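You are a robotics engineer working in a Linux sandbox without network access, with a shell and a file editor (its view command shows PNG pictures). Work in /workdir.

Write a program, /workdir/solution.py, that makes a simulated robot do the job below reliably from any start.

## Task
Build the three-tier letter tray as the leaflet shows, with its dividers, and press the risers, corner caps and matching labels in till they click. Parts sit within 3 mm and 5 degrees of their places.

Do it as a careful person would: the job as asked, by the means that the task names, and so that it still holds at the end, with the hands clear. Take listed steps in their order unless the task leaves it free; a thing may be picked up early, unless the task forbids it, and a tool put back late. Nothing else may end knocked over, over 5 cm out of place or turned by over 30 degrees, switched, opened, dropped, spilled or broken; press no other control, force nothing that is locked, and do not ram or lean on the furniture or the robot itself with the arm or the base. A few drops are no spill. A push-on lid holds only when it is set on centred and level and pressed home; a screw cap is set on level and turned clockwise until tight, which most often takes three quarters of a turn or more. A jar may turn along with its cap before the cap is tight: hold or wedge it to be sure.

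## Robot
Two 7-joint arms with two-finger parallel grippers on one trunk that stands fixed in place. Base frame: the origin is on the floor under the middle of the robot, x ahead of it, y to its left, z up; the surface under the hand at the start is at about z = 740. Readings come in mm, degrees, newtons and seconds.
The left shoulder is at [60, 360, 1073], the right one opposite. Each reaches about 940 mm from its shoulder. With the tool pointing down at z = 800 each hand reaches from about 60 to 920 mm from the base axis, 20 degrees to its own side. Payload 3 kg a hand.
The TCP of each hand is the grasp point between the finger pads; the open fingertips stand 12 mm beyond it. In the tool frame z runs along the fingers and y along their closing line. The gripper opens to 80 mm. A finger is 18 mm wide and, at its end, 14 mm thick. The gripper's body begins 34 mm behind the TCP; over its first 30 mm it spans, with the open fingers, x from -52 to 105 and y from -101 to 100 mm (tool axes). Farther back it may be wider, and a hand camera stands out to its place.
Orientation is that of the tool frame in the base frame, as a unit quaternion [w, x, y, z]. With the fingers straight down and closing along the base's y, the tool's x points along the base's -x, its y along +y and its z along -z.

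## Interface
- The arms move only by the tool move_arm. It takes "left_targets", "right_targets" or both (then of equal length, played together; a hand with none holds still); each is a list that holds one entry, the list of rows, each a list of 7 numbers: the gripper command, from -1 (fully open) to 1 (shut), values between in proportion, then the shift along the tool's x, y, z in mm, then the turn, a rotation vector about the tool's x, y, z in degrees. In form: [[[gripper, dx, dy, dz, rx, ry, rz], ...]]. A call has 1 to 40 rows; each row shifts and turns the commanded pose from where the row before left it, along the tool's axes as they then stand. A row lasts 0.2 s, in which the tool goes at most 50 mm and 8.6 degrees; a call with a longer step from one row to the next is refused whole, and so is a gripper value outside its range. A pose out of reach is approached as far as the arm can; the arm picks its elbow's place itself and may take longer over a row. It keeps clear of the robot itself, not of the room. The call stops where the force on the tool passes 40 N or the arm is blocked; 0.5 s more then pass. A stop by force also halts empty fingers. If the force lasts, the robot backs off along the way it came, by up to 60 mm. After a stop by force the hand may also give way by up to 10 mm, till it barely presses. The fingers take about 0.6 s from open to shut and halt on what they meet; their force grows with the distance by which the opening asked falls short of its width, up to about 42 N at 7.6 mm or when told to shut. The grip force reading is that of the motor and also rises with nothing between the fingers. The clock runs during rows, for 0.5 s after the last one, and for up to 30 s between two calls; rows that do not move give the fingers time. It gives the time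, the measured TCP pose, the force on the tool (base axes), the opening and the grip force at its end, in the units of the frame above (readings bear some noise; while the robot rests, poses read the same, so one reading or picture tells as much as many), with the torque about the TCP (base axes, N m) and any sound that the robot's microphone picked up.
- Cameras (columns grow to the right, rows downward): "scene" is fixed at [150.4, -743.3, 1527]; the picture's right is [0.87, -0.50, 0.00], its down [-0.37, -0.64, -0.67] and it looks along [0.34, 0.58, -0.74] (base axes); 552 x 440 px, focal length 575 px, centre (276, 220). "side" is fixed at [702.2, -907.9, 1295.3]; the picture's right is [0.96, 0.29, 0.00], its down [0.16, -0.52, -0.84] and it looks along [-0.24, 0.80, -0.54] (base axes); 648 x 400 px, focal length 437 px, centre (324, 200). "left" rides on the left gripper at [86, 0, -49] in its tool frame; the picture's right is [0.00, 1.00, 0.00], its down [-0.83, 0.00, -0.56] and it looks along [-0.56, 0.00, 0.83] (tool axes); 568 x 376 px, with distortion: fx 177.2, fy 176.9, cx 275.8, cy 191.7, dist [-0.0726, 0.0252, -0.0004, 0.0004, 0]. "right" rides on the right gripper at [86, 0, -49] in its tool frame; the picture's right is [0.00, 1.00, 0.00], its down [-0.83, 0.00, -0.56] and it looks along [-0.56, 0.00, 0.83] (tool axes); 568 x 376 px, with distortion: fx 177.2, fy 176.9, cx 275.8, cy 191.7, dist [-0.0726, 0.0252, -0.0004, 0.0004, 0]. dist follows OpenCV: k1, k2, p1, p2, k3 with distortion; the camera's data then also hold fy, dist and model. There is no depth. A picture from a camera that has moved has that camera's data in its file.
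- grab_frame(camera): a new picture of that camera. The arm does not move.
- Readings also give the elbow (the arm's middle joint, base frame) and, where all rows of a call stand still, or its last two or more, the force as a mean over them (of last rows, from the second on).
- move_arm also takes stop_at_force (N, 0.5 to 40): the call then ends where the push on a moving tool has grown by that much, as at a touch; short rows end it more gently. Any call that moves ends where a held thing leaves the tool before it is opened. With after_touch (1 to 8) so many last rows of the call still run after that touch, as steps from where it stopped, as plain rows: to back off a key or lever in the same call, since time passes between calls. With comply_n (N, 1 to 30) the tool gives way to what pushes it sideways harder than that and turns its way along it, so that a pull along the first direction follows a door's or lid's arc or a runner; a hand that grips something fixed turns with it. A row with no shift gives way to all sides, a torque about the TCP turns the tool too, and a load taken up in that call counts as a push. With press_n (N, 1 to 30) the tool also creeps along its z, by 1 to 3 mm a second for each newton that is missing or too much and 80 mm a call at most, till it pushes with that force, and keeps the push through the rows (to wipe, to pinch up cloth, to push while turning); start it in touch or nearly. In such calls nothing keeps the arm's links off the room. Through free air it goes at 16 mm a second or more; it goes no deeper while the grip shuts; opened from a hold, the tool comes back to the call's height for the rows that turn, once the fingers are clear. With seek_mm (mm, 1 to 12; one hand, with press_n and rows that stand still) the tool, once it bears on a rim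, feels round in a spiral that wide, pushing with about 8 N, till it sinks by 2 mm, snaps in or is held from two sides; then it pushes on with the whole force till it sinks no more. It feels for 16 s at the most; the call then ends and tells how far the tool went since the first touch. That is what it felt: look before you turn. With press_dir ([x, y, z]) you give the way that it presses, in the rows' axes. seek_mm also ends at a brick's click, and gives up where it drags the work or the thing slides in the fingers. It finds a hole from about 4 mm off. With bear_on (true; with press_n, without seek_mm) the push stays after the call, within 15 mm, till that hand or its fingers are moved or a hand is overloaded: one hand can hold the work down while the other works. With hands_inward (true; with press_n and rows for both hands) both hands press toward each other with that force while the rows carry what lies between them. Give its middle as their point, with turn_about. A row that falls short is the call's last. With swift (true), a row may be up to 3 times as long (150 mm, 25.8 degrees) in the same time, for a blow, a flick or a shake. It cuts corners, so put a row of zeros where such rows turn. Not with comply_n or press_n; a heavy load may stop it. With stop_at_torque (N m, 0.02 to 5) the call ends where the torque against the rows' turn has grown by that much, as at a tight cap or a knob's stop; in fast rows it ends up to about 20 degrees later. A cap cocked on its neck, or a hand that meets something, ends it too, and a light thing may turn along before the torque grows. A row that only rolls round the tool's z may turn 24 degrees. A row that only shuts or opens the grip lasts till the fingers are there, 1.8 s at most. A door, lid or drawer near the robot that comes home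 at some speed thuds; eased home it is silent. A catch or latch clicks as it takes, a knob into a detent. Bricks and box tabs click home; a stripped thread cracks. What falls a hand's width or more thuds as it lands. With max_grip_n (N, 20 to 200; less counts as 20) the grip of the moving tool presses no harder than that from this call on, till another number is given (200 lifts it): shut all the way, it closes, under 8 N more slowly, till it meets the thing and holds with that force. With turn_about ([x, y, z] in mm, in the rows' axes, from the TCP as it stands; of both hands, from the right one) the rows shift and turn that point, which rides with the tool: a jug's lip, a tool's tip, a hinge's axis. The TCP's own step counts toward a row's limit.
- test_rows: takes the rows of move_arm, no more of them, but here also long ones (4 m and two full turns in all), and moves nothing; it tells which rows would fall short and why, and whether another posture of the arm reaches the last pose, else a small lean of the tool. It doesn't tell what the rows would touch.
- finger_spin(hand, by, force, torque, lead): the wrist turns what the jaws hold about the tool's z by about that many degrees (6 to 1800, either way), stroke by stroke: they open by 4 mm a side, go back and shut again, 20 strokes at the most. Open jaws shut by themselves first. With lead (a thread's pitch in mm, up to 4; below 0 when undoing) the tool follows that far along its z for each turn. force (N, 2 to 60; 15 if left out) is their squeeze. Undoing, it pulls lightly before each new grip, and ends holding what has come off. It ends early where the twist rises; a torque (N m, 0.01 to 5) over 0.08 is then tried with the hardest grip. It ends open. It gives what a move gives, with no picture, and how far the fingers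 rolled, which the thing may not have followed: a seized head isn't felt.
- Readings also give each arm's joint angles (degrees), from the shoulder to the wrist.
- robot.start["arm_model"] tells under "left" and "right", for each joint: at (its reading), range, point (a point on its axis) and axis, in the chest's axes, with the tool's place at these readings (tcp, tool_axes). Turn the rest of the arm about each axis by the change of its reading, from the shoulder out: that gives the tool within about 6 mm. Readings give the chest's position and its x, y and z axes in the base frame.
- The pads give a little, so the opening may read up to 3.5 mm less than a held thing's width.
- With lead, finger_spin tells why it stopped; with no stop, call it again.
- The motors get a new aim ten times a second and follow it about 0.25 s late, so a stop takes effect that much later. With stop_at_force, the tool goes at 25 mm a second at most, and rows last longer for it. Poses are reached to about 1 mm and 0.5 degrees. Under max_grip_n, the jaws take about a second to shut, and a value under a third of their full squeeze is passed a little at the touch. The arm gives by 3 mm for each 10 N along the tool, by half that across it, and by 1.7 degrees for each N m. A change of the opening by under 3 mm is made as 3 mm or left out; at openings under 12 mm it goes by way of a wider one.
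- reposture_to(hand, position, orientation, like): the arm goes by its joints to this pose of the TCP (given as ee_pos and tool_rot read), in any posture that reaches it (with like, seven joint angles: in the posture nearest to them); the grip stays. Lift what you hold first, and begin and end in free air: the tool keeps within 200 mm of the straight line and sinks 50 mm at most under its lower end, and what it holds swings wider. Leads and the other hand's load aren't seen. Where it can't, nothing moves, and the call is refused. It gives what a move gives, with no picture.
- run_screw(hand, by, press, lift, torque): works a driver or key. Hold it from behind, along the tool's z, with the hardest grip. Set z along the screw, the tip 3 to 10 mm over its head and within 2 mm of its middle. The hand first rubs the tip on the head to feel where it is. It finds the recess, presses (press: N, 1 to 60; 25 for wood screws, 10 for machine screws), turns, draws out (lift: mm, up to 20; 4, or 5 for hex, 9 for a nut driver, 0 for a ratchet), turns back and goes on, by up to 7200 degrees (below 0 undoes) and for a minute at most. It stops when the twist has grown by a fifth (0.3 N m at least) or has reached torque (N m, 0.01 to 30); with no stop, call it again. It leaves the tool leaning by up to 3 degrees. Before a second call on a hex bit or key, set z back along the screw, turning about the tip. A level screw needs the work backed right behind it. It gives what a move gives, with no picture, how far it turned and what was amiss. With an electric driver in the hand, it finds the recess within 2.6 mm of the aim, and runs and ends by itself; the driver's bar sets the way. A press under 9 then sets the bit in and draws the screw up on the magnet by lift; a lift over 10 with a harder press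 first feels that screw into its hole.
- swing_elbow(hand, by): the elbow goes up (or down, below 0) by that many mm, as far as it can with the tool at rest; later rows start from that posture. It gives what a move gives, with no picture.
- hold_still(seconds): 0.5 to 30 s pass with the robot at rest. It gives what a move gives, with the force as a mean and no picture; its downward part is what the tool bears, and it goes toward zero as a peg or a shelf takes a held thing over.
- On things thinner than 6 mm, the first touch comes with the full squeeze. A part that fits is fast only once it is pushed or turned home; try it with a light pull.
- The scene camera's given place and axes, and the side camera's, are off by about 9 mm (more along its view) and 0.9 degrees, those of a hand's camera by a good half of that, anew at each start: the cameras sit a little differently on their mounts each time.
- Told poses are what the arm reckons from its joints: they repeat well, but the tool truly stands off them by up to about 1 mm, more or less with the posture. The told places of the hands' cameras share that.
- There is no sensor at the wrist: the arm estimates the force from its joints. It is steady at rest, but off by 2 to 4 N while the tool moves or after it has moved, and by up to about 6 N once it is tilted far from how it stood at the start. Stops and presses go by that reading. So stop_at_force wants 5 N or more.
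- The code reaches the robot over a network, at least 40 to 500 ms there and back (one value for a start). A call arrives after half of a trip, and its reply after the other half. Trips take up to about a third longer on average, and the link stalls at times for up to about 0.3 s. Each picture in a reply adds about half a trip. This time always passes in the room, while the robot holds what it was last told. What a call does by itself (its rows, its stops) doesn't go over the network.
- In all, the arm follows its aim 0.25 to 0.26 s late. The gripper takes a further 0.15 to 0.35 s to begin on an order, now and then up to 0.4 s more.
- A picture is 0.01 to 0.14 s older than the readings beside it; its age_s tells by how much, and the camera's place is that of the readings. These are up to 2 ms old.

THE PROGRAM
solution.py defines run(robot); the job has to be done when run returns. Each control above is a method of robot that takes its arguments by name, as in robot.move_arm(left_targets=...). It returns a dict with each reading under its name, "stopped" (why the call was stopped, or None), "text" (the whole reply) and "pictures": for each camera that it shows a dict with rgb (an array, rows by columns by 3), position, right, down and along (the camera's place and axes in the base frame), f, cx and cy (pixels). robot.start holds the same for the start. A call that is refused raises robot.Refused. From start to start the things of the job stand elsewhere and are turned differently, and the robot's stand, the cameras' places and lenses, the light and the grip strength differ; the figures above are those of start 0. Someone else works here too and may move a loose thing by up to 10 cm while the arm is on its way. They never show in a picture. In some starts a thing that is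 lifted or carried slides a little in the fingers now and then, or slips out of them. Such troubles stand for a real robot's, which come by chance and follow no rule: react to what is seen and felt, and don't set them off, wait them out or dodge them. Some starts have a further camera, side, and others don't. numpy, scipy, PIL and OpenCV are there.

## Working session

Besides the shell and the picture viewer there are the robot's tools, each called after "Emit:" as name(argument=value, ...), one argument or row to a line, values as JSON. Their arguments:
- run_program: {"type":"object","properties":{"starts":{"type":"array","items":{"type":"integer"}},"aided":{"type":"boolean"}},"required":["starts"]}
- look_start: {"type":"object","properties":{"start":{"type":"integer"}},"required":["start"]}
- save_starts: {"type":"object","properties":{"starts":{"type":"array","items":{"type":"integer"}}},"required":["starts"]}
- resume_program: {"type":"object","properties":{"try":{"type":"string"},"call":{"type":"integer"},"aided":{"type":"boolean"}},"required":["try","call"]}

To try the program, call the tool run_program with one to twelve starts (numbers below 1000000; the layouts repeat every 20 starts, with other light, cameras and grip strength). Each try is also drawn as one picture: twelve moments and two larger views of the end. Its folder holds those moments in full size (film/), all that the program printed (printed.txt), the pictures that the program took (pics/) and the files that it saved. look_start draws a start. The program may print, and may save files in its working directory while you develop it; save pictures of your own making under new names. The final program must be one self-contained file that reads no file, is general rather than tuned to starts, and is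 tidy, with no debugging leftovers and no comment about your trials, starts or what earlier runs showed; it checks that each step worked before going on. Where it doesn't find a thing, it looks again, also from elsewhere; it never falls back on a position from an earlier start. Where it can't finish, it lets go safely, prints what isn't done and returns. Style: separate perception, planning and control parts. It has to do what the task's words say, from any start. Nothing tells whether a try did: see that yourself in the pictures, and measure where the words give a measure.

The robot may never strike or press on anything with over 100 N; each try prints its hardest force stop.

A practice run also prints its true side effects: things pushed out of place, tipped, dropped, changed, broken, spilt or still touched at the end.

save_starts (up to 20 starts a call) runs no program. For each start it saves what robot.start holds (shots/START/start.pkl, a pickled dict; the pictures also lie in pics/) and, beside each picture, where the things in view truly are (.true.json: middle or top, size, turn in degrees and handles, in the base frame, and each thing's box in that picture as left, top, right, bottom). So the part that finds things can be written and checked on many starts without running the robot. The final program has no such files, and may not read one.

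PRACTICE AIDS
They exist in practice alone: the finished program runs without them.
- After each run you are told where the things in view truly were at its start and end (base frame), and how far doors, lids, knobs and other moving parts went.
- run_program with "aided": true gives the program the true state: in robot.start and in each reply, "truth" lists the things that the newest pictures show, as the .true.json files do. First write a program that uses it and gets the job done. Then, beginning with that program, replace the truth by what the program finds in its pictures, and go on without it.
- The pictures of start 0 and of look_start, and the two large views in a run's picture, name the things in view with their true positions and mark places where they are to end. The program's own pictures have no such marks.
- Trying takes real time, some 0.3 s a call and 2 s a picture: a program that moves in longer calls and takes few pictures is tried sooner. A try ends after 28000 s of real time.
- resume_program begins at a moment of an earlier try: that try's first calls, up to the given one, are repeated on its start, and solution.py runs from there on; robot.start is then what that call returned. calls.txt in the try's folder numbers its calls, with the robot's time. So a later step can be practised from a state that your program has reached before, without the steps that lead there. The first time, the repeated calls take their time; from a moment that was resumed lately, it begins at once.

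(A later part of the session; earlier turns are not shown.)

```bash
cd /workdir && cat src/20_vision.py
```

```text
# ====================================================================== perception

NOMINAL_MOUNT = np.array([[0, -0.8268, -0.5625, 86.0], [1, 0, 0, 0], [0, -0.5625, 0.8268, -48.3], [0, 0, 0, 1]])
DIRECTIONS = np.radians(np.arange(8) * 22.5)
COARSE, FINE = (8, 6, 4, 3, 2, 1.5, 1.5), (3, 2, 1.5, 1.5)


class View:
    """One picture of a hand's camera. mount is where that camera really sits on the tool."""

    def __init__(self, picture, opening, mount=NOMINAL_MOUNT, offset=(0, 0, 0)):
        told = np.eye(4)
        told[:3, :3] = Rotation.from_matrix(np.c_[picture["right"], picture["down"], picture["along"]]).as_matrix()
        told[:3, 3] = np.array(picture["position"]) - offset
        self.tool = told @ inv(NOMINAL_MOUNT)
        self.mount, self.fingers = mount, fingers(round(opening, 1))
        self.image = np.asarray(picture["rgb"], np.float32)
        self.focal = np.array([picture["f"], picture.get("fy", picture["f"])])
        self.centre = np.array([picture["cx"], picture["cy"]]) - 0.5
        self.lens = np.array(picture.get("dist", np.zeros(5)), float)

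    @property
    def camera(self):
        return self.tool @ self.mount

    def project(self, points):
        local = apply(inv(self.camera), points)
        depth = np.maximum(local[..., 2], 0.3 * norm(local[..., :2]) + 1e-6)
        x, y = local[..., 0] / depth, local[..., 1] / depth
        k1, k2, p1, p2, k3 = self.lens
        r2 = x * x + y * y
        scale = 1 + r2 * (k1 + r2 * (k2 + r2 * k3))
        return np.stack([x * scale + 2 * p1 * x * y + p2 * (r2 + 2 * x * x),
                         y * scale + p1 * (r2 + 2 * y * y) + 2 * p2 * x * y], -1) * self.focal + self.centre

    def on_level(self, pixels, z):
        """Where the rays of these pixels meet the height z."""
        if not len(pixels):
            return np.zeros((0, 3))
        flat = cv2.undistortPoints(((pixels - self.centre) / self.focal)[:, None], np.eye(3), self.lens)[:, 0]
        rays = np.c_[flat, np.ones(len(flat))] @ self.camera[:3, :3].T
        return self.camera[:3, 3] + rays * (z - self.camera[2, 3]) / np.minimum(rays[:, 2:], -1e-3)

    def sample(self, pixels):
        pixels = pixels.astype(np.float32)
        return cv2.remap(self.image, pixels[..., 0], pixels[..., 1], cv2.INTER_CUBIC, None, cv2.BORDER_REPLICATE)

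    def colours(self, points):
        return self.sample(self.project(points)[None])[0]

    def sees(self, points, blockers=(), hand_margin=0.7):
        """Which points lie in the picture, behind neither the hand nor the (shape, pose, margin) given."""
        pixels, eye = self.project(points), self.camera[:3, 3]
        seen = ((pixels > 3) & (pixels < np.array(self.image.shape[1::-1]) - 4)).all(1)
        for shape, where, margin in [(PALM, self.tool, hand_margin), (self.fingers, self.tool, hand_margin), *blockers]:
            if seen.any():
                back = inv(where)
                seen[seen] = ~shape.hides(apply(back, eye), apply(back, points[seen]), margin)
        return seen

    def edginess(self):
        """For each of eight directions, how clearly an edge runs that way through each pixel (0 to 255)."""
        smooth = cv2.GaussianBlur(self.image, (0, 0), 0.6)
        dx, dy = (cv2.Sobel(smooth, -1, *order, scale=1 / 8) for order in ((1, 0), (0, 1)))
        xx, xy, yy = (dx * dx).sum(2), (dx * dy).sum(2), (dy * dy).sum(2)
        total = xx + yy + max(36.0, 12 * float(np.median(xx + yy)))
        return np.array([np.clip(255 * ((yy - xx) * np.cos(2 * a) - 2 * xy * np.sin(2 * a)) / total, 0, 255)
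                         for a in DIRECTIONS], np.uint8)

    def edge_grid(self, xs, ys, z):
        """The edginess of a level grid of points, by the direction that an edge has on the table."""
        pixels = self.project(np.stack(np.meshgrid(xs, ys, [z], indexing="ij"), -1)[:, :, 0])
        along_x, along_y = np.gradient(pixels, axis=(0, 1))
        size = np.array(self.image.shape[1::-1])
        inside = ((pixels > 1) & (pixels < size - 2)).all(-1)
        if not inside.any():
            return np.zeros((8, *inside.shape), np.uint8)
        blur = np.ones([1 + 2 * int(np.percentile(norm(along_x[inside]), 80) / 2)] * 2, np.uint8)
        edginess = np.array([cv2.dilate(channel, blur) for channel in self.edginess])
        column, row = np.moveaxis(np.clip(np.rint(pixels), 0, size - 1).astype(int), -1, 0)
        return np.array([edginess[direction_of(np.cos(a) * along_x + np.sin(a) * along_y), row, column] * inside
                         for a in DIRECTIONS])


def direction_of(vectors):
    return np.rint(np.arctan2(vectors[..., 1], vectors[..., 0]) / DIRECTIONS[1]).astype(int) % 8


class Match:
    """Model edges compared with a picture: how far across each lies the picture's nearest edge."""

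    def __init__(self, view, edges, reach):
        self.point = edges.point
        self.pixel = view.project(edges.point)
        slope = np.stack([view.project(edges.point + 0.05 * axis) - self.pixel for axis in np.eye(3)], -1) / 0.05
        along = np.einsum("nij,nj->ni", slope, edges.tangent)
        length = norm(along) + 1e-9
        self.normal = np.c_[along[:, 1], -along[:, 0]] / length[:, None]
        self.slope = np.einsum("ni,nij->nj", self.normal, slope)
        twin_gap = np.abs((self.slope * edges.twin).sum(1))
        blurred = np.where(norm(edges.twin) > 0, np.clip((twin_gap - 1.5) / 2.5, 0.2, 1) ** 2, 1)
        self.share = edges.weight * np.minimum(length, 1.5)
        self.offset, self.contrast = self._search(view, np.sign((self.slope * edges.dark).sum(1)), reach)
        self.weight = self.share * self.contrast ** 2 / (self.contrast ** 2 + 15 ** 2) * (blurred if reach < 3.5 else 1)

    def _search(self, view, dark_side, reach):
        if not len(self.point):
            return np.zeros(0), np.zeros(0)
        steps = np.arange(-reach - 1.0, reach + 1.01, 0.5)
        line = self.pixel[:, None] + steps[:, None] * self.normal[:, None]
        sideways = self.normal[:, None, ::-1] * (-1, 1)
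        profile = sum(view.sample(line + k * sideways) for k in (-0.8, 0, 0.8)) / 3
        change = profile[:, 2:] - profile[:, :-2]
        strength, steps = norm(change), steps[1:-1]
        middle = strength[:, 1:-1]
        peak = (middle >= strength[:, 2:]) & (middle > strength[:, :-2])
        peak &= change[:, 1:-1].sum(2) * dark_side[:, None] <= 0
        merit = peak * np.sqrt(middle) * np.exp(-(steps[1:-1] / reach) ** 2)
        best, rows = merit.argmax(1) + 1, np.arange(len(merit))
        before, at, after = (strength[rows, best + k] for k in (-1, 0, 1))
        offset = steps[best] + 0.25 * (before - after) / np.minimum(before - 2 * at + after, -1e-6)
        found = merit.max(1) > 0
        return offset * found, at * found

    def jacobian(self, frame):
        """Pixels per mm and per degree of the model's motion, along and about the axes of frame."""
        slope = self.slope @ frame[:3, :3]
        return np.c_[slope, np.radians(np.cross(apply(inv(frame), self.point), slope))]

    @property
    def agreeing(self):
        return (self.share * (np.abs(self.offset) < 0.7) * np.clip(self.contrast / 8 - 0.5, 0, 1)).sum()


def solve_robustly(jacobian, offset, weight, reach, drift, spread):
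    """The step that best explains the offsets, given how far each unknown has drifted and may spread."""
    step, prior = np.zeros(len(spread)), 1 / np.asarray(spread, float) ** 2
    for _ in range(6):
        trust = weight / (1 + ((offset - jacobian @ step) / (0.3 * reach)) ** 2) / 0.5 ** 2
        information = jacobian.T @ (jacobian * trust[:, None]) + np.diag(prior)
        step = np.linalg.solve(information, jacobian.T @ (trust * offset) - prior * drift)
    return step, np.linalg.inv(information)


def visible_edges(view, group, others):
    """The edges of the (shape, pose) pairs in group that neither they nor the others hide."""
    eye = view.camera[:3, 3]
    edges = Edges.join([shape.edges_from(apply(inv(where), eye)).moved(where) for shape, where in group])
    blockers = [(s, p, -0.3) for s, p in group] + [(s, p, 1.2) for s, p in others]
    return edges.only(view.sees(edges.point, blockers))


def match_group(view, group, others, reach):
    return Match(view, visible_edges(view, group, others), reach)


def match_pads(view, reach):
    return Match(view, view.fingers.edges.moved(view.tool), reach)


class Fit:
    """The pose at which a rigid group of shapes best agrees with some views.

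    members are (shape, pose in the group); spread is how far the guess may be off, along and
    about its own axes. score is the share of the visible edges that the pictures confirm.
    """

    def __init__(self, members, guess, views, spread, reaches=FINE, others=()):
        self.pose = guess
        for reach in reaches:
            group = [(shape, self.pose @ local) for shape, local in members]
            matches = [match_group(view, group, others, reach) for view in views]
            step, covariance = solve_robustly(
                np.vstack([m.jacobian(self.pose) for m in matches]),
                np.concatenate([m.offset for m in matches]), np.concatenate([m.weight for m in matches]),
                reach, untwist(inv(guess) @ self.pose), spread)
            self.pose = self.pose @ twist(step)
        self.matches = matches
        self.support = sum(m.agreeing for m in matches)
        self.score = self.support / max(sum(m.share.sum() for m in matches), 1.0)
        self.merit = self.score * self.support / (self.support + 20)
        self.error = np.sqrt(np.diag(covariance))


def sweep(templates, guess, reach, turn, cell, count):
    """Slide and turn level edges over the table; give the poses at which the pictures show them best.

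    templates are (edges as they lie at guess, the views to look in).
    """
    steps = np.ceil(np.broadcast_to(reach, 2) / cell).astype(int)
    radius = max(norm(edges.point[:, :2] - guess[:2, 3]).max(initial=cell) for edges, _ in templates)
    yaws = np.linspace(-turn, turn, 1 + 2 * int(np.ceil(np.radians(turn) * radius / cell)))
    scores = np.zeros((len(yaws), *(2 * steps + 1)), np.float32)
    for edges, views in templates:
        heights = np.rint(edges.point[:, 2] / (3 * cell))
        for height in np.unique(heights):
            layer = edges.only(heights == height)
            turned = [layer.moved(nudged(guess, [0, 0, 0, 0, 0, yaw]) @ inv(guess)) for yaw in yaws]
            cells = np.rint((np.array([t.point[:, :2] for t in turned]) - guess[:2, 3]) / cell).astype(int)
            low, high = cells.min((0, 1)), cells.max((0, 1))
            xs, ys = (guess[k, 3] + cell * np.arange(low[k] - steps[k], high[k] + steps[k] + 1) for k in (0, 1))
            grid = np.max([view.edge_grid(xs, ys, layer.point[:, 2].mean()) for view in views], axis=0)
            windows = np.lib.stride_tricks.sliding_window_view(grid, scores.shape[1:], axis=(1, 2))
            for score, t, (i, j) in zip(scores, turned, np.moveaxis(cells - low, 2, 1)):
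                score += np.einsum("n,nij->ij", layer.weight.astype(np.float32), windows[direction_of(t.tangent), i, j])
    return [nudged(guess, [*((peak[1:] - steps) * cell), 0, 0, 0, yaws[peak[0]]])
            for peak in highest_peaks(scores, count)]


def best_shifts(sightings, reach, cell, count=1):
    """The shifts at which the pictures show some edges best.

    sightings are (view, edges, frame); shifts and their reach go along the axes of each frame.
    """
    axes = [cell * np.arange(-np.ceil(r / cell), np.ceil(r / cell) + 1) for r in reach]
    shifts = np.stack(np.meshgrid(*axes, indexing="ij"), -1)
    scores = np.zeros(shifts.shape[:3])
    for view, edges, frame in sightings:
        edginess = np.array([cv2.blur(cv2.dilate(channel, np.ones((3, 3))), (3, 3)) for channel in view.edginess])
        directions = direction_of(view.project(edges.point + 0.1 * edges.tangent) - view.project(edges.point))
        for point, direction, weight in zip(edges.point, directions, edges.weight):
            pixels = np.rint(view.project(point + shifts @ frame[:3, :3].T)).astype(int)
            column, row = np.moveaxis(np.clip(pixels, 0, np.array(edginess.shape[:0:-1]) - 1), -1, 0)
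            scores += weight * edginess[direction, row, column]
    return shifts[tuple(highest_peaks(scores, count).T)]


def highest_peaks(scores, count):
    peaks = np.argwhere(scores == maximum_filter(scores, 5, mode="nearest"))
    return peaks[np.argsort(-scores[tuple(peaks.T)])[:count]]


def level_edges(edges, most):
    """At most so many of the edges that run level."""
    level = np.flatnonzero(np.abs(edges.tangent[:, 2]) < 0.2 * norm(edges.tangent))
    return edges.only(level[::1 + len(level) // most])


def locate(members, guess, views, reach, turn, spread, others=()):
    """The best fit of a group that stands within reach mm and turn degrees of the guess."""
    group = [(shape, guess @ local) for shape, local in members]
    templates = [(level_edges(visible_edges(view, group, others), 200), [view]) for view in views]
    distance = min(norm(view.camera[:3, 3] - e.point).min(initial=400) for (e, _), view in zip(templates, views))
    cell = max(distance / 130, reach / 12)
    guesses = sweep(templates, guess, reach, turn, cell, 4) + [guess]
    return max((Fit(members, g, views, spread, FINE, others) for g in guesses), key=lambda fit: fit.merit)


def find_mount(views):
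    """Where a camera roughly sits on its tool, from how its finger pads show."""
    pads = [(v, v.fingers.edges.only(slice(None, None, 3)).moved(v.tool), v.tool) for v in views]
    shift = best_shifts(pads, (21, 18, 21), 1.5)[0]
    for view in views:
        view.mount = shifted(view.mount, -shift)
    return calibrate(views, [])


def calibrate(views, sightings):
    """Where a camera sits on its tool, from its own finger pads and from trays seen from several sides.

    sightings are (tray, its views). The trays' poses are refined along with the camera's.
    """
    guesses = [tray.pose for tray, _ in sightings]
    told = [view.tool for view in views]
    correction = views[0].mount @ inv(NOMINAL_MOUNT)
    count = 6 * (1 + len(sightings) + len(views))
    spread = np.r_[[5, 5, 5, 1, 1, 1], [20, 20, 3, 0.1, 0.1, 5] * len(sightings), ([0.3] * 3 + [0.06] * 3) * len(views)]
    for reach in (5, 4, 3, 2, 2, 1.5, 1.5, 1.5):
        blocks = []
        for view in views:
            match = match_pads(view, min(reach, 3))
            blocks.append((match, {0: -match.jacobian(view.tool)}))
        for index, (tray, tray_views) in enumerate(sightings):
            for view in tray_views:
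                match = match_group(view, [(tray.shape, tray.pose)], (), reach)
                moved = -match.jacobian(view.tool)
                blocks.append((match, {0: moved, 1 + index: match.jacobian(tray.pose),
                                       1 + len(sightings) + views.index(view): moved}))
        rows = []
        for match, columns in blocks:
            rows.append(np.zeros((len(match.offset), count)))
            for index, block in columns.items():
                rows[-1][:, 6 * index:6 * index + 6] = block
        drift = np.concatenate([untwist(correction)]
                               + [untwist(inv(g) @ tray.pose) for g, (tray, _) in zip(guesses, sightings)]
                               + [untwist(inv(t) @ view.tool) for t, view in zip(told, views)])
        step, _ = solve_robustly(np.vstack(rows), np.concatenate([m.offset for m, _ in blocks]),
                                 np.concatenate([m.weight for m, _ in blocks]), reach, drift, spread)
        steps = [twist(s) for s in step.reshape(-1, 6)]
        correction = steps[0] @ correction
        for (tray, _), move in zip(sightings, steps[1:]):
            tray.pose = tray.pose @ move
        for view, move in zip(views, steps[1 + len(sightings):]):
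            view.tool, view.mount = view.tool @ move, correction @ NOMINAL_MOUNT
    pads = [match_pads(view, 1.5) for view in views]
    return correction @ NOMINAL_MOUNT, sum(m.agreeing for m in pads) / sum(m.share.sum() for m in pads)
```

```bash
cd /workdir && cat src/30_scene.py
```

```text
COLOURS = ("teal", "orange", "cream")
TABLE_MIDDLE, TABLE_REACH = (520.0, 0.0), (250.0, 600.0)
STANDING = (5, 5, 0.7, 0.15, 0.15, 2)      # how far the guess for a thing that stands level may be off
SELF = np.eye(4)


class Scene:
    """What is known of the things on the table."""

    def __init__(self):
        self.things = []

    def add(self, name, shape, local, parent=None):
        self.things.append(Thing(name, shape, local, parent))
        return self.things[-1]

    def all(self, name):
        return [thing for thing in self.things if thing.name.endswith(name)]

    def __getitem__(self, name):
        return self.all(name)[0]

    def family(self, thing):
        """A thing with all that stands in it."""
        return [thing] + [t for child in self.things if child.parent is thing for t in self.family(child)]

    def members(self, thing):
        return [(t.shape, inv(thing.pose) @ t.pose) for t in self.family(thing)]

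    def apart_from(self, *things):
        return [(t.shape, t.pose) for t in self.things if t not in things]


def best_views(views, shape, where, count):
    """The views that show most of a shape from closest by."""
    points = apply(where, shape.skin[::1 + len(shape.skin) // 40])
    merits = [view.sees(points).mean() ** 2 / norm(view.camera[:3, 3] - points.mean(0)) for view in views]
    return [views[i] for i in np.argsort(merits)[::-1][:count] if merits[i] > 0]


def colour_at(views, points):
    return np.median(np.vstack([view.colours(points) for view in views]), axis=0)


def warmth(rgb):
    """How much redder than blue a colour is, on a log scale that brightness does not change."""
    return np.log((np.maximum(rgb[..., 0], 0) + 8) / (np.maximum(rgb[..., 2], 0) + 8))


def colour_name(rgb):
    return "teal" if rgb[0] < 0.75 * rgb[1] else "orange" if warmth(rgb) > 0.8 else "cream"


def search_table(shape, z, turn, views, count):
    """Fits of a shape that stands anywhere on the table, each with its views, best first and no two alike."""
    guess = pose((*TABLE_MIDDLE, z))
    top = shape.edges.only(shape.edges.point[:, 2] > -1)
    found = []
    for place in sweep([(level_edges(top.moved(guess), 150), views)], guess, TABLE_REACH, turn, 5.0, count):
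        near = best_views(views, shape, place, 3)
        if near:
            found.append((locate([(shape, SELF)], place, near, 10, 4, (5, 5, 1.5, 0.15, 0.15, 2)), near))
    found.sort(key=lambda entry: -entry[0].merit)
    return [(fit, near) for i, (fit, near) in enumerate(found)
            if fit.score > 0.5 and all(norm(fit.pose[:2, 3] - f.pose[:2, 3]) > 170 for f, _ in found[:i])]


def find_trays(scene, views):
    for fit, near in search_table(TRAY, TABLE_Z, 180, views, 10):
        floor = apply(fit.pose, [(x, y, TRAY_FLOOR) for x in (-40, 0, 40) for y in (-60, 0, 60)])
        colour = colour_name(colour_at(near, floor))
        if not scene.all(colour + " tray"):
            place = levelled(fit.pose, TABLE_Z + TEAL_FEET * (colour == "teal"))
            scene.add(colour + " tray", RIBBED_TRAY if colour == "cream" else TRAY, place)


def find_racks(scene, views):
    for fit, near in search_table(RACK, TABLE_Z + RACK_SIZE[2], 90, views, 8):
        place = levelled(fit.pose, TABLE_Z + RACK_SIZE[2])
        known = scene.all("tray") + scene.all("rack")
        if len(scene.all("rack")) < 2 and all(norm(t.pose[:2, 3] - place[:2, 3]) > 120 for t in known):
            scene.add("rack", RACK, place)


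def agreement(views, group, others=()):
    """The share of a group's visible edges that the views confirm."""
    matches = [match_group(view, group, others, 2) for view in views]
    return sum(m.agreeing for m in matches) / max(sum(m.share.sum() for m in matches), 5.0)


def find_rack_contents(scene, rack, views):
    """Tell which way round a rack stands, and which of its seats hold a riser, a divider or a label."""
    near = best_views(views, RACK, rack.pose, 4)

    def seats(row):
        return ([("riser", RISER, pose((x, row, 0))) for x in RACK_HOLES[:4]]
                + [("divider", DIVIDER, pose((RACK_DIVIDER, -row, -RACK_DEPTH)))]
                + [("label", LABEL, pose((x, -row, -RACK_DEPTH))) for x in RACK_LABELS])

    if len(scene.family(rack)) == 1:
        ways = itertools.product((rack.pose, rack.pose @ pose(yaw=180)), (-RACK_ROW, RACK_ROW))
        rack.pose, rack.row = max(ways, key=lambda way: agreement(
            near, [(shape, way[0] @ seat) for _, shape, seat in seats(way[1])], [(RACK, way[0])]))
    for name, shape, seat in seats(rack.row):
        where = rack.pose @ seat
        close = best_views(near, shape, where, 2)
        if (all(norm(t.local[:3, 3] - seat[:3, 3]) > 10 for t in scene.family(rack)[1:])
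                and any(Fit([(shape, SELF)], where, [view], (1.5, 1.5, 1, 0.5, 0.5, 0.5), FINE,
                            [(RACK, rack.pose)]).merit > 0.45 for view in close)):
            if shape is LABEL:
                top = apply(where, [(x, 0, LABEL_SIZE[2]) for x in range(-20, 21, 5)])
                name = colour_name(colour_at(close, top)) + " label"
            scene.add(name, shape, seat, rack)


def find_leaflet(scene, views):
    middle = np.mean([rack.pose[:2, 3] for rack in scene.all("rack")], axis=0)
    guess = pose((middle[0] + 260, middle[1], TABLE_Z)) @ twist([0, 0, 0, 0, LEAFLET_LEAN, 0])
    near = best_views(views, LEAFLET, guess, 6)
    low = LEAFLET.edges.point[:, 2] < 2
    sides = LEAFLET.edges.only(np.flatnonzero(~low)[::3])
    fits = [Fit([(LEAFLET, SELF)], place @ pose(shift), near, (10, 10, 1, 0.1, 1, 2), COARSE)
            for place in sweep([(LEAFLET.edges.only(low).moved(guess), near)], guess, (110, 240), 35, 4.0, 6)
            for shift in best_shifts([(view, sides.moved(place), place) for view in near], (0, 200, 0), 3.0, 2)]
    best = max(fits, key=lambda fit: fit.merit)
    if best.score > 0.6:
        scene.add("leaflet", LEAFLET, best.pose)


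def masked_mean(values, mask, radii, cell):
    """The mean of the unmasked values in a ring about each cell, and the share of the ring that is unmasked."""
    reach = int(radii[1] / cell)
    distance = cell * np.hypot(*np.mgrid[-reach:reach + 1, -reach:reach + 1])
    ring = ((distance >= radii[0]) & (distance <= radii[1])).astype(np.float32)
    share, total = (cv2.filter2D(a.astype(np.float32), -1, ring / ring.sum()) for a in (mask, values * mask))
    return total / np.maximum(share, 1e-3), share


def brown_spots(views, blockers, middle, reach, count, cell=2.0):
    """Places that the views show as a small spot of warmer colour than what is around it, clearest first."""
    xs, ys = (np.arange(m - r, m + r + 1, cell) for m, r in zip(middle, np.broadcast_to(reach, 2)))
    grid = np.stack(np.meshgrid(xs, ys, [TABLE_Z + 19], indexing="ij"), -1)[:, :, 0]
    total, weight = np.zeros(grid.shape[:2]), np.full(grid.shape[:2], 0.02)
    for view in views:
        eye = view.camera[:3, 3]
        distance = norm(grid - eye)
        seen = distance < 480
        behind = grid + (grid - eye) * 19 / (eye[2] - grid[..., 2:])
        seen[seen] = view.sees(behind[seen], blockers, hand_margin=3)
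        warm = np.minimum(warmth(view.sample(view.project(grid))), 1.2)
        inner, inner_share = masked_mean(warm, seen, (0, 6.5), cell)
        outer, outer_share = masked_mean(warm, seen, (14, 20), cell)
        trust = (inner_share > 0.7) * (outer_share > 0.3) * (250 / distance) ** 4
        total += trust * (inner - outer)
        weight += trust
    contrast = total / weight
    peaks = highest_peaks(contrast * (contrast == maximum_filter(contrast, int(16 / cell))), count)
    return [(grid[tuple(peak)], contrast[tuple(peak)]) for peak in peaks]


def refit(scene, thing, views, reach=8.0, turn=3.0):
    """Fit a tray or a rack with all that stands in it. If it is there, what it stands on moves along with it."""
    family = scene.family(thing)
    members = [(t.shape, inv(thing.pose) @ t.pose) for t in family]
    fit = locate(members, thing.pose, views, reach, turn, STANDING, scene.apart_from(*family))
    if fit.score > 0.5:
        thing.root.pose = levelled(fit.pose, thing.pose[2, 3]) @ inv(thing.pose) @ thing.root.pose
    return fit


def calibrate_on(scene, views):
    """Refine a camera's mount from the trays and racks that several of its views show."""
    things = scene.all("tray") + scene.all("rack")
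    heights = [thing.pose[2, 3] for thing in things]
    sightings = [(thing, [view for view in views if norm(view.camera[:3, 3] - thing.pose[:3, 3]) < 450
                          and view.sees(apply(thing.pose, thing.shape.skin[::20])).mean() > 0.6]) for thing in things]
    mount, score = calibrate(views, [sighting for sighting in sightings if len(sighting[1]) > 1])
    for thing, z in zip(things, heights):
        thing.pose = levelled(thing.pose, z)
    return mount, score


def between_pads(shape, held):
    local = apply(held, shape.skin)
    return ((np.abs(local[:, :2]) < (PAD_X + 2, 30)).all(1) & (local[:, 2] < PAD_TIP)).any()


def refit_held(scene, part, view):
    """Where a part sits in the fingers. The pads leave it free to slide down and to turn between them."""
    members, others = [(part.shape, part.local)], scene.apart_from(part)
    sag = 3.0 if part.name.endswith("tray") else 0.5
    best = Fit(members, view.tool, [view], (1.0, 0.2, 1.0, sag, 1.0, 0.2), FINE, others)
    to_beat = 1.15 * best.merit
    plumb = tool_pose(view.tool[:3, 3], tool_angles(view.tool)[0])
    for turn in (0, -6, 6, -12, 12, -20, 20, -30, 30) * bool(best.score < 0.8):
        slid = raised(view.tool, -18) @ twist([0, 0, 0, 0, turn, 0])
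        edges = visible_edges(view, [(part.shape, slid @ part.local)], ())
        edges = edges.only(slice(None, None, 1 + len(edges.point) // 80))
        for shift in best_shifts([(view, edges, plumb)], (3, 0, 22), 1.0, 2 if turn else 4):
            guess = shifted(slid, plumb[:3, :3] @ shift)
            if between_pads(part.shape, inv(view.tool) @ guess @ part.local):
                fit = Fit(members, guess, [view], (1.5, 0.2, 2, sag, 3, 0.3), FINE, others)
                if fit.merit > to_beat:
                    best, to_beat = fit, fit.merit
    if best.score > 0.55:
        part.local = inv(view.tool) @ best.pose @ part.local
    return best


class BrownPatch:
    """The part of a picture round a cap, split into what is brown and what is not."""

    ZOOM, HALF = 3, 36
    HULLS = [np.vstack([Edges.ring((0, 0, z), r, step=r / 4).point for z, r in profile])
             for profile in ([(0, 8.7), (8.5, 8.7), (10.7, 7.7), (11.6, 5.7)], [(0, 3.5), (2 - PIN, 3.5), (-PIN, 2.6)])]

    def __init__(self, view, near, others):
        self.view, self.corner = view, view.project(near) - self.HALF
        steps = np.arange(2 * self.HALF * self.ZOOM) / self.ZOOM
        pixels = self.corner + np.stack(np.meshgrid(steps, steps), -1)
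        colours = cv2.GaussianBlur(view.sample(pixels), (0, 0), 1.5)
        coarse = pixels[1::self.ZOOM, 1::self.ZOOM]
        at_cap, beyond = (view.on_level(coarse.reshape(-1, 2), z) for z in (near[2], near[2] - 12))
        open_to_view = (view.sees(at_cap, [(s, p, 0.5) for s, p in others]) & (norm(at_cap - near) < 24)
                        & view.sees(beyond, [(s, p, 1.5) for s, p in others if s not in (RACK, RISER, LEAFLET)]))
        self.valid = np.kron(open_to_view.reshape(coarse.shape[:2]), np.ones((self.ZOOM, self.ZOOM), bool))
        warm = warmth(colours)
        plain, brown = np.percentile(warm[self.valid], (35, 95)) if self.valid.any() else (0, 0)
        self.brown = self.valid & (warm > plain + max(0.25, 0.6 * (brown - plain)))

    def overlap(self, where):
        """How many cells are both brown and covered by a cap at this pose, and how many are either."""
        drawn = np.zeros(self.brown.shape, np.uint8)
        for hull in self.HULLS:
            pixels = (self.view.project(apply(where, hull)) - self.corner) * self.ZOOM
            cv2.fillConvexPoly(drawn, cv2.convexHull(np.rint(16 * pixels).astype(np.int32)), 1, shift=4)
        drawn = (drawn > 0) & self.valid
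        return np.count_nonzero(drawn & self.brown), np.count_nonzero(drawn | self.brown)


CAP_RESTS = (0, 53, 90, 180)            # on its pin, on pin and rim, on its side, on its head


def fit_cap(views, near, floor, others):
    """How a loose cap near this point rests, from its outline in the views: how well it fits, and its pose."""
    patches = [BrownPatch(view, np.r_[near[:2], floor + 10], others) for view in views]

    def placed(values, tilt):
        where = resting(CAP, values[:2], floor, 6 * values[2], tilt)
        return shifted(where, (*-5 * where[:2, 2], 0))

    def misfit(values, tilt):
        where = placed(values, tilt)
        both, either = np.sum([patch.overlap(where) for patch in patches], axis=0)
        return 1 - both / max(either, 500)

    middles = [p.view.on_level(p.corner + np.argwhere(p.brown)[:, ::-1] / p.ZOOM, floor + 10) for p in patches]
    middle = np.median(np.vstack(middles + [[np.r_[near[:2], 0]]]), axis=0)[:2]
    results = []
    for tilt in CAP_RESTS:
        starts = [np.r_[middle, turn / 6] for turn in (range(0, 360, 20) if tilt % 180 else [0])]
        for start in sorted(starts, key=lambda values: misfit(values, tilt))[:3]:
            found = minimize(misfit, start, (tilt,), "Nelder-Mead", options=dict(
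                initial_simplex=start + np.r_[np.zeros((1, 3)), 2 * np.eye(3)], xatol=0.1, fatol=0.002))
            results.append((1 - found.fun, placed(found.x * (1, 1, tilt % 180 > 0), tilt)))
    return max(results, key=lambda result: result[0])


def find_caps(scene, views, middle=TABLE_MIDDLE, reach=(280, 560)):
    """Add the caps that are not known yet."""
    blockers = [(t.shape, t.pose, 2.0) for t in scene.things if t.shape not in (RACK, RISER, CAP)]
    for spot, contrast in brown_spots(views, blockers, middle, reach, 6):
        if contrast > 0.35 and len(scene.all("cap")) < 4 and all(
                norm(cap.pose[:2, 3] - spot[:2]) > 15 for cap in scene.all("cap")):
            scene.add("cap", CAP, pose((*spot[:2], TABLE_Z + PIN)))
            for rack in scene.all("rack"):
                for x in RACK_HOLES:
                    if norm(apply(rack.pose, (x, rack.row, 0))[:2] - spot[:2]) < 7:
                        scene.things[-1].attach(rack, pose((x, rack.row, 0)))
```

```bash
cd /workdir && cat src/40_planning.py src/50_control.py
```

```text
# ======================================================================== planning

SIDES = {"left": 1, "right": -1}
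WRIST_RANGE = 150.0
ROOMY = 15.0                # a gap beyond this is as good as any


def shoulder(side):
    return np.array([60.0, 360.0 * SIDES[side], 1073.0])


def wrist_middle(side, xyz):
    """The yaw of a tool at this point when the wrist is in the middle of its range."""
    x, y, _ = xyz - shoulder(side)
    return np.degrees(np.arctan2(y, x)) - 45.0 * SIDES[side]


def wrist_turn(side, tool):
    return wrap(tool_angles(tool)[0] - wrist_middle(side, tool[:3, 3]))


def strain(side, tool):
    """How awkward a pose is for an arm: 0 if easy, infinite if out of its range."""
    reach = norm((apply(tool, (0, 0, -210)) - shoulder(side))[:2])
    turn = abs(wrist_turn(side, tool))
    across = -tool[1, 3] * SIDES[side]
    if turn > WRIST_RANGE or not 230 < reach < 780 or across > 300:
        return np.inf
    return max(0, turn - 100) / 40 + max(0, reach - 520) / 100 + max(0, 330 - reach) / 50 + max(0, across - 100) / 50


def between(side, start, end, step, turn=8.0):
    """Poses from start to end, no more than a step apart, with the wrist going the way that it can."""
    a, b = (np.r_[t[:3, 3], wrist_middle(side, t[:3, 3]) + wrist_turn(side, t), tool_angles(t)[1:]]
            for t in (start, end))
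    count = int(np.ceil(max(norm(b[:3] - a[:3]) / step, np.abs(b[3:] - a[3:]).sum() / turn, 1e-6)))
    return [tool_pose(c[:3], *c[3:]) for c in np.linspace(a, b, count + 1)[1:]]


def viewpoint(eye, yaw=0.0, pitch=0.0):
    """The tool's pose that puts its camera at eye."""
    tool = tool_pose((0, 0, 0), yaw, pitch)
    return shifted(tool, eye - (tool @ NOMINAL_MOUNT)[:3, 3])


def at_height(tool, z):
    return raised(tool, z - tool[2, 3])


class Obstacles:
    """All that a hand must keep clear of."""

    def __init__(self, placed_shapes):
        self.points = np.vstack([apply(where, shape.skin) for shape, where in placed_shapes] + [[0, 0, 0]])

    def gap(self, shape, where, beside=False):
        """How far a shape is from the obstacles; with beside, only from those that reach up to it."""
        bottom = apply(where, shape.skin)[:, 2].min()
        local = apply(inv(where), self.points[self.points[:, 2] > bottom - 1.5] if beside else self.points)
        near = ((local > shape.low - ROOMY - 5) & (local < shape.high + ROOMY + 5)).all(1)
        above_table = ROOMY if beside and bottom > TABLE_Z + 1.5 else bottom - TABLE_Z
        return min(shape.distance(local[near]), above_table)

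    def hand_gap(self, side, tool, opening):
        """The least gap of the fingers, the hand and the wrist, up to ROOMY."""
        toward = apply(inv(tool), shoulder(side))
        wrist = tool @ pose(yaw=np.degrees(np.arctan2(toward[1], toward[0])))
        gap = ROOMY
        for shape, where, margin in ((HAND, tool, 2), (fingers(round(opening)), tool, 0), (WRIST, wrist, 2)):
            if gap > 0:
                gap = min(gap, self.gap(shape, where, beside=not margin) - margin)
        return gap

    def cost(self, side, tool, opening):
        """What speaks against bringing a hand straight down to this pose; infinite if it cannot be done."""
        cost, gap = strain(side, tool), ROOMY
        for height in (0, 15, 40, 80):
            if np.isfinite(cost) and gap > 1:
                gap = min(gap, self.hand_gap(side, raised(tool, height), opening))
        return cost + 20 / gap - 20 / ROOMY if gap > 1 else np.inf

    def route(self, side, start, end, opening, load=None):
        """Stops that lead up from start, across as low as is safe, and down to end. load is (shape, in the tool)."""
        def clear(tool):
            carried = load is None or self.gap(load[0], tool @ load[1]) >= ROOMY - 3
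            return carried and self.hand_gap(side, tool, opening) >= ROOMY - 5

        middle = between(side, start, end, 1e6, 1e6 if np.allclose(start, end) else 4.0)
        middle = middle[len(middle) // 2].copy()
        middle[:3, 3] = (min(start[0, 3], end[0, 3], 400.0), (start[1, 3] + end[1, 3]) / 2, 0)
        for z in np.arange(max(start[2, 3], end[2, 3], TABLE_Z + 75), 1130, 15):
            for corners in ([start, end], [start, middle, end]):
                stops = [at_height(corner, z) for corner in corners]
                poses = stops[:1] + [p for a, b in zip(stops, stops[1:]) for p in between(side, a, b, 20.0)]
                if all(clear(p) for p in poses[::-1]):
                    return stops + [end]
        raise Trouble(f"no free way for the {side} arm")


# How each part is held: the opening to come in with, the opening read while it is held, and how
# far over the part's origin the fingertips stay.
Grip = collections.namedtuple("Grip", "opening width tip")
GRIPS = {RISER: Grip(28, 13.1, 14.0), CAP: Grip(28, 16.7, 2.5), LABEL: Grip(18, 4.1, 13.0),
         DIVIDER: Grip(18, 2.3, 24.0), TRAY: Grip(20, 2.8, 6.0), RIBBED_TRAY: Grip(20, 2.8, 6.0)}
ALL_ROUND = range(0, 360, 15)
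SYMMETRY = {RISER: ALL_ROUND, CAP: ALL_ROUND, LABEL: (0, 180), DIVIDER: (0, 180), TRAY: (0,), RIBBED_TRAY: (0,)}
Plan = collections.namedtuple("Plan", "cost side grasp seat")


def tool_over(point, floor, yaw, pitch):
    """A tool straight above this point, with its fingertips down to the height floor."""
    lowest = FINGER_TIP * np.cos(np.radians(pitch)) + PAD_X * abs(np.sin(np.radians(pitch)))
    return tool_pose((*point[:2], floor + lowest), yaw, pitch)


def grasps(part):
    """The poses at which the fingers could close on a part as it stands, each with what speaks against it."""
    where, floor = part.pose, part.pose[2, 3] + GRIPS[part.shape].tip
    if part.shape in (TRAY, RIBBED_TRAY):
        for x, turn in itertools.product((-WALL_X, WALL_X), (-90, 90)):
            point = apply(where, (x, -12 * np.sign(turn), 0))
            yield tool_over(point, floor, yaw_of(where) + turn, 0), max(0, point[0] - 500) / 100
    else:
        for turn, pitch in itertools.product(SYMMETRY[part.shape], (0, -12, 12, -24, 24)):
            yield tool_over(where[:3, 3], floor, yaw_of(where) + turn, pitch), abs(pitch) / 8


def best_seating(obstacles, side, shape, held, seat, known=None):
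    """The best way for a hand to bring what it holds into a seat: its cost, and the part's pose there."""
    known = {} if known is None else known
    best = (np.inf, None)
    for turn in SYMMETRY[shape]:
        where = seat @ pose(yaw=turn)
        tool = where @ inv(held)
        key = (side, *np.round(tool[:3].ravel(), 1))
        if key not in known:
            known[key] = strain(side, tool)
            if known[key] < best[0]:
                known[key] = obstacles.cost(side, tool, GRIPS[shape].width + 8)
            else:
                del known[key]
                continue
        if known[key] < best[0]:
            best = (known[key], where)
    return best


def plan_transfer(scene, part, seat, sides=tuple(SIDES)):
    """The best arm and grasp for taking a part to a seat, or None."""
    obstacles = Obstacles(scene.apart_from(*scene.family(part)))
    options = sorted(((penalty + strain(side, tool), penalty, side, tool)
                      for tool, penalty in grasps(part) for side in sides), key=lambda option: option[0])
    best, known = Plan(np.inf, None, None, None), {}
    for least, penalty, side, tool in options:
        if least >= best.cost:
            break
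        cost = penalty + obstacles.cost(side, tool, GRIPS[part.shape].opening)
        if cost < best.cost:
            more, where = best_seating(obstacles, side, part.shape, inv(tool) @ part.pose, seat, known)
            if cost + more < best.cost:
                best = Plan(cost + more, side, tool, where)
    return best if best.side else None


# ========================================================================= control

GIVE = 0.3                  # mm that the arm gives for each newton


class Arm:
    """One arm with its gripper and camera. Every move is reckoned from where the tool was last measured."""

    def __init__(self, robot, side):
        self.robot, self.side = robot, side
        self._read(robot.start)
        self.asked_opening = self.opening
        self.mount = NOMINAL_MOUNT
        self.camera_offset = robot.start["pictures"][side]["position"] - (self.tool @ NOMINAL_MOUNT)[:3, 3]

    @property
    def pose(self):
        """What the hand holds has the arm for its parent."""
        return self.tool

    def _read(self, reply):
        w, x, y, z = reply[self.side + "_tool_rot"]
        self.tool = pose(reply[self.side + "_ee_pos"])
        self.tool[:3, :3] = Rotation.from_quat([x, y, z, w]).as_matrix()
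        self.force = np.array(reply[self.side + "_force"])
        self.opening = reply[self.side + "_opening"]
        self.heard = reply.get("heard") or ""

    def _play(self, poses, **options):
        """Send the poses as rows; give why they were cut short, if they were."""
        command = float(np.clip(1 - self.asked_opening / 40, -1, 1))
        rows = [[command, *map(float, untwist(inv(a) @ b))] for a, b in zip([self.tool] + poses, poses)]
        for first in range(0, len(rows), 40):
            reply = self.robot.move_arm(**{self.side + "_targets": [rows[first:first + 40]]}, **options)
            self._read(reply)
            if reply["stopped"] or "out of reach" in reply["text"]:
                return reply["stopped"] or "out of reach"
        return None

    def move(self, *stops, step=45.0, **options):
        """Go through free air."""
        stops = [self.tool, *stops]
        poses = [p for a, b in zip(stops, stops[1:]) for p in between(self.side, a, b, step)]
        stopped = self._play(poses + poses[-1:], **options)
        if stopped:
            raise Trouble(f"the {self.side} arm was stopped: {stopped}")

    def reposture(self, goal, like):
        x, y, z, w = Rotation.from_matrix(goal[:3, :3]).as_quat()
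        self._read(self.robot.reposture_to(hand=self.side, position=goal[:3, 3].tolist(), orientation=[w, x, y, z], like=like))

    def settle_at(self, goal, tolerance=0.25):
        """Come down to a pose in small steps, each of which makes up for what the last one fell short."""
        self.move(raised(goal, 4), step=5.0, stop_at_force=10)
        for height in (2.5, 1.5, 0.7, 0, 0, 0):
            self.move(raised(goal, height))
            if height < 1 and norm(difference(goal, self.tool)[:2]) < tolerance:
                break

    def touch(self, depth, force=5.0):
        """Creep down by at most depth; give whether something stopped the tool."""
        poses = between(self.side, self.tool, raised(self.tool, -depth), 1.0)
        return bool(self._play(poses, stop_at_force=force))

    def press(self, force, **options):
        """Push straight down and ease off again; give whether a click was heard."""
        self._play([self.tool] * 10, press_n=force, press_dir=list(-self.tool[2, :3]), **options)
        clicked = bool(self.heard)
        self.ease_off()
        return clicked

    def ease_off(self):
        self._play([raised(self.tool, 0.9 * GIVE * max(self.force[2], 0))] * 2)

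    def grip(self, opening):
        self.asked_opening = opening
        self._play([self.tool])

    def look(self):
        picture = self.robot.grab_frame(camera=self.side)["pictures"][self.side]
        return View(picture, self.opening, self.mount, self.camera_offset)
```

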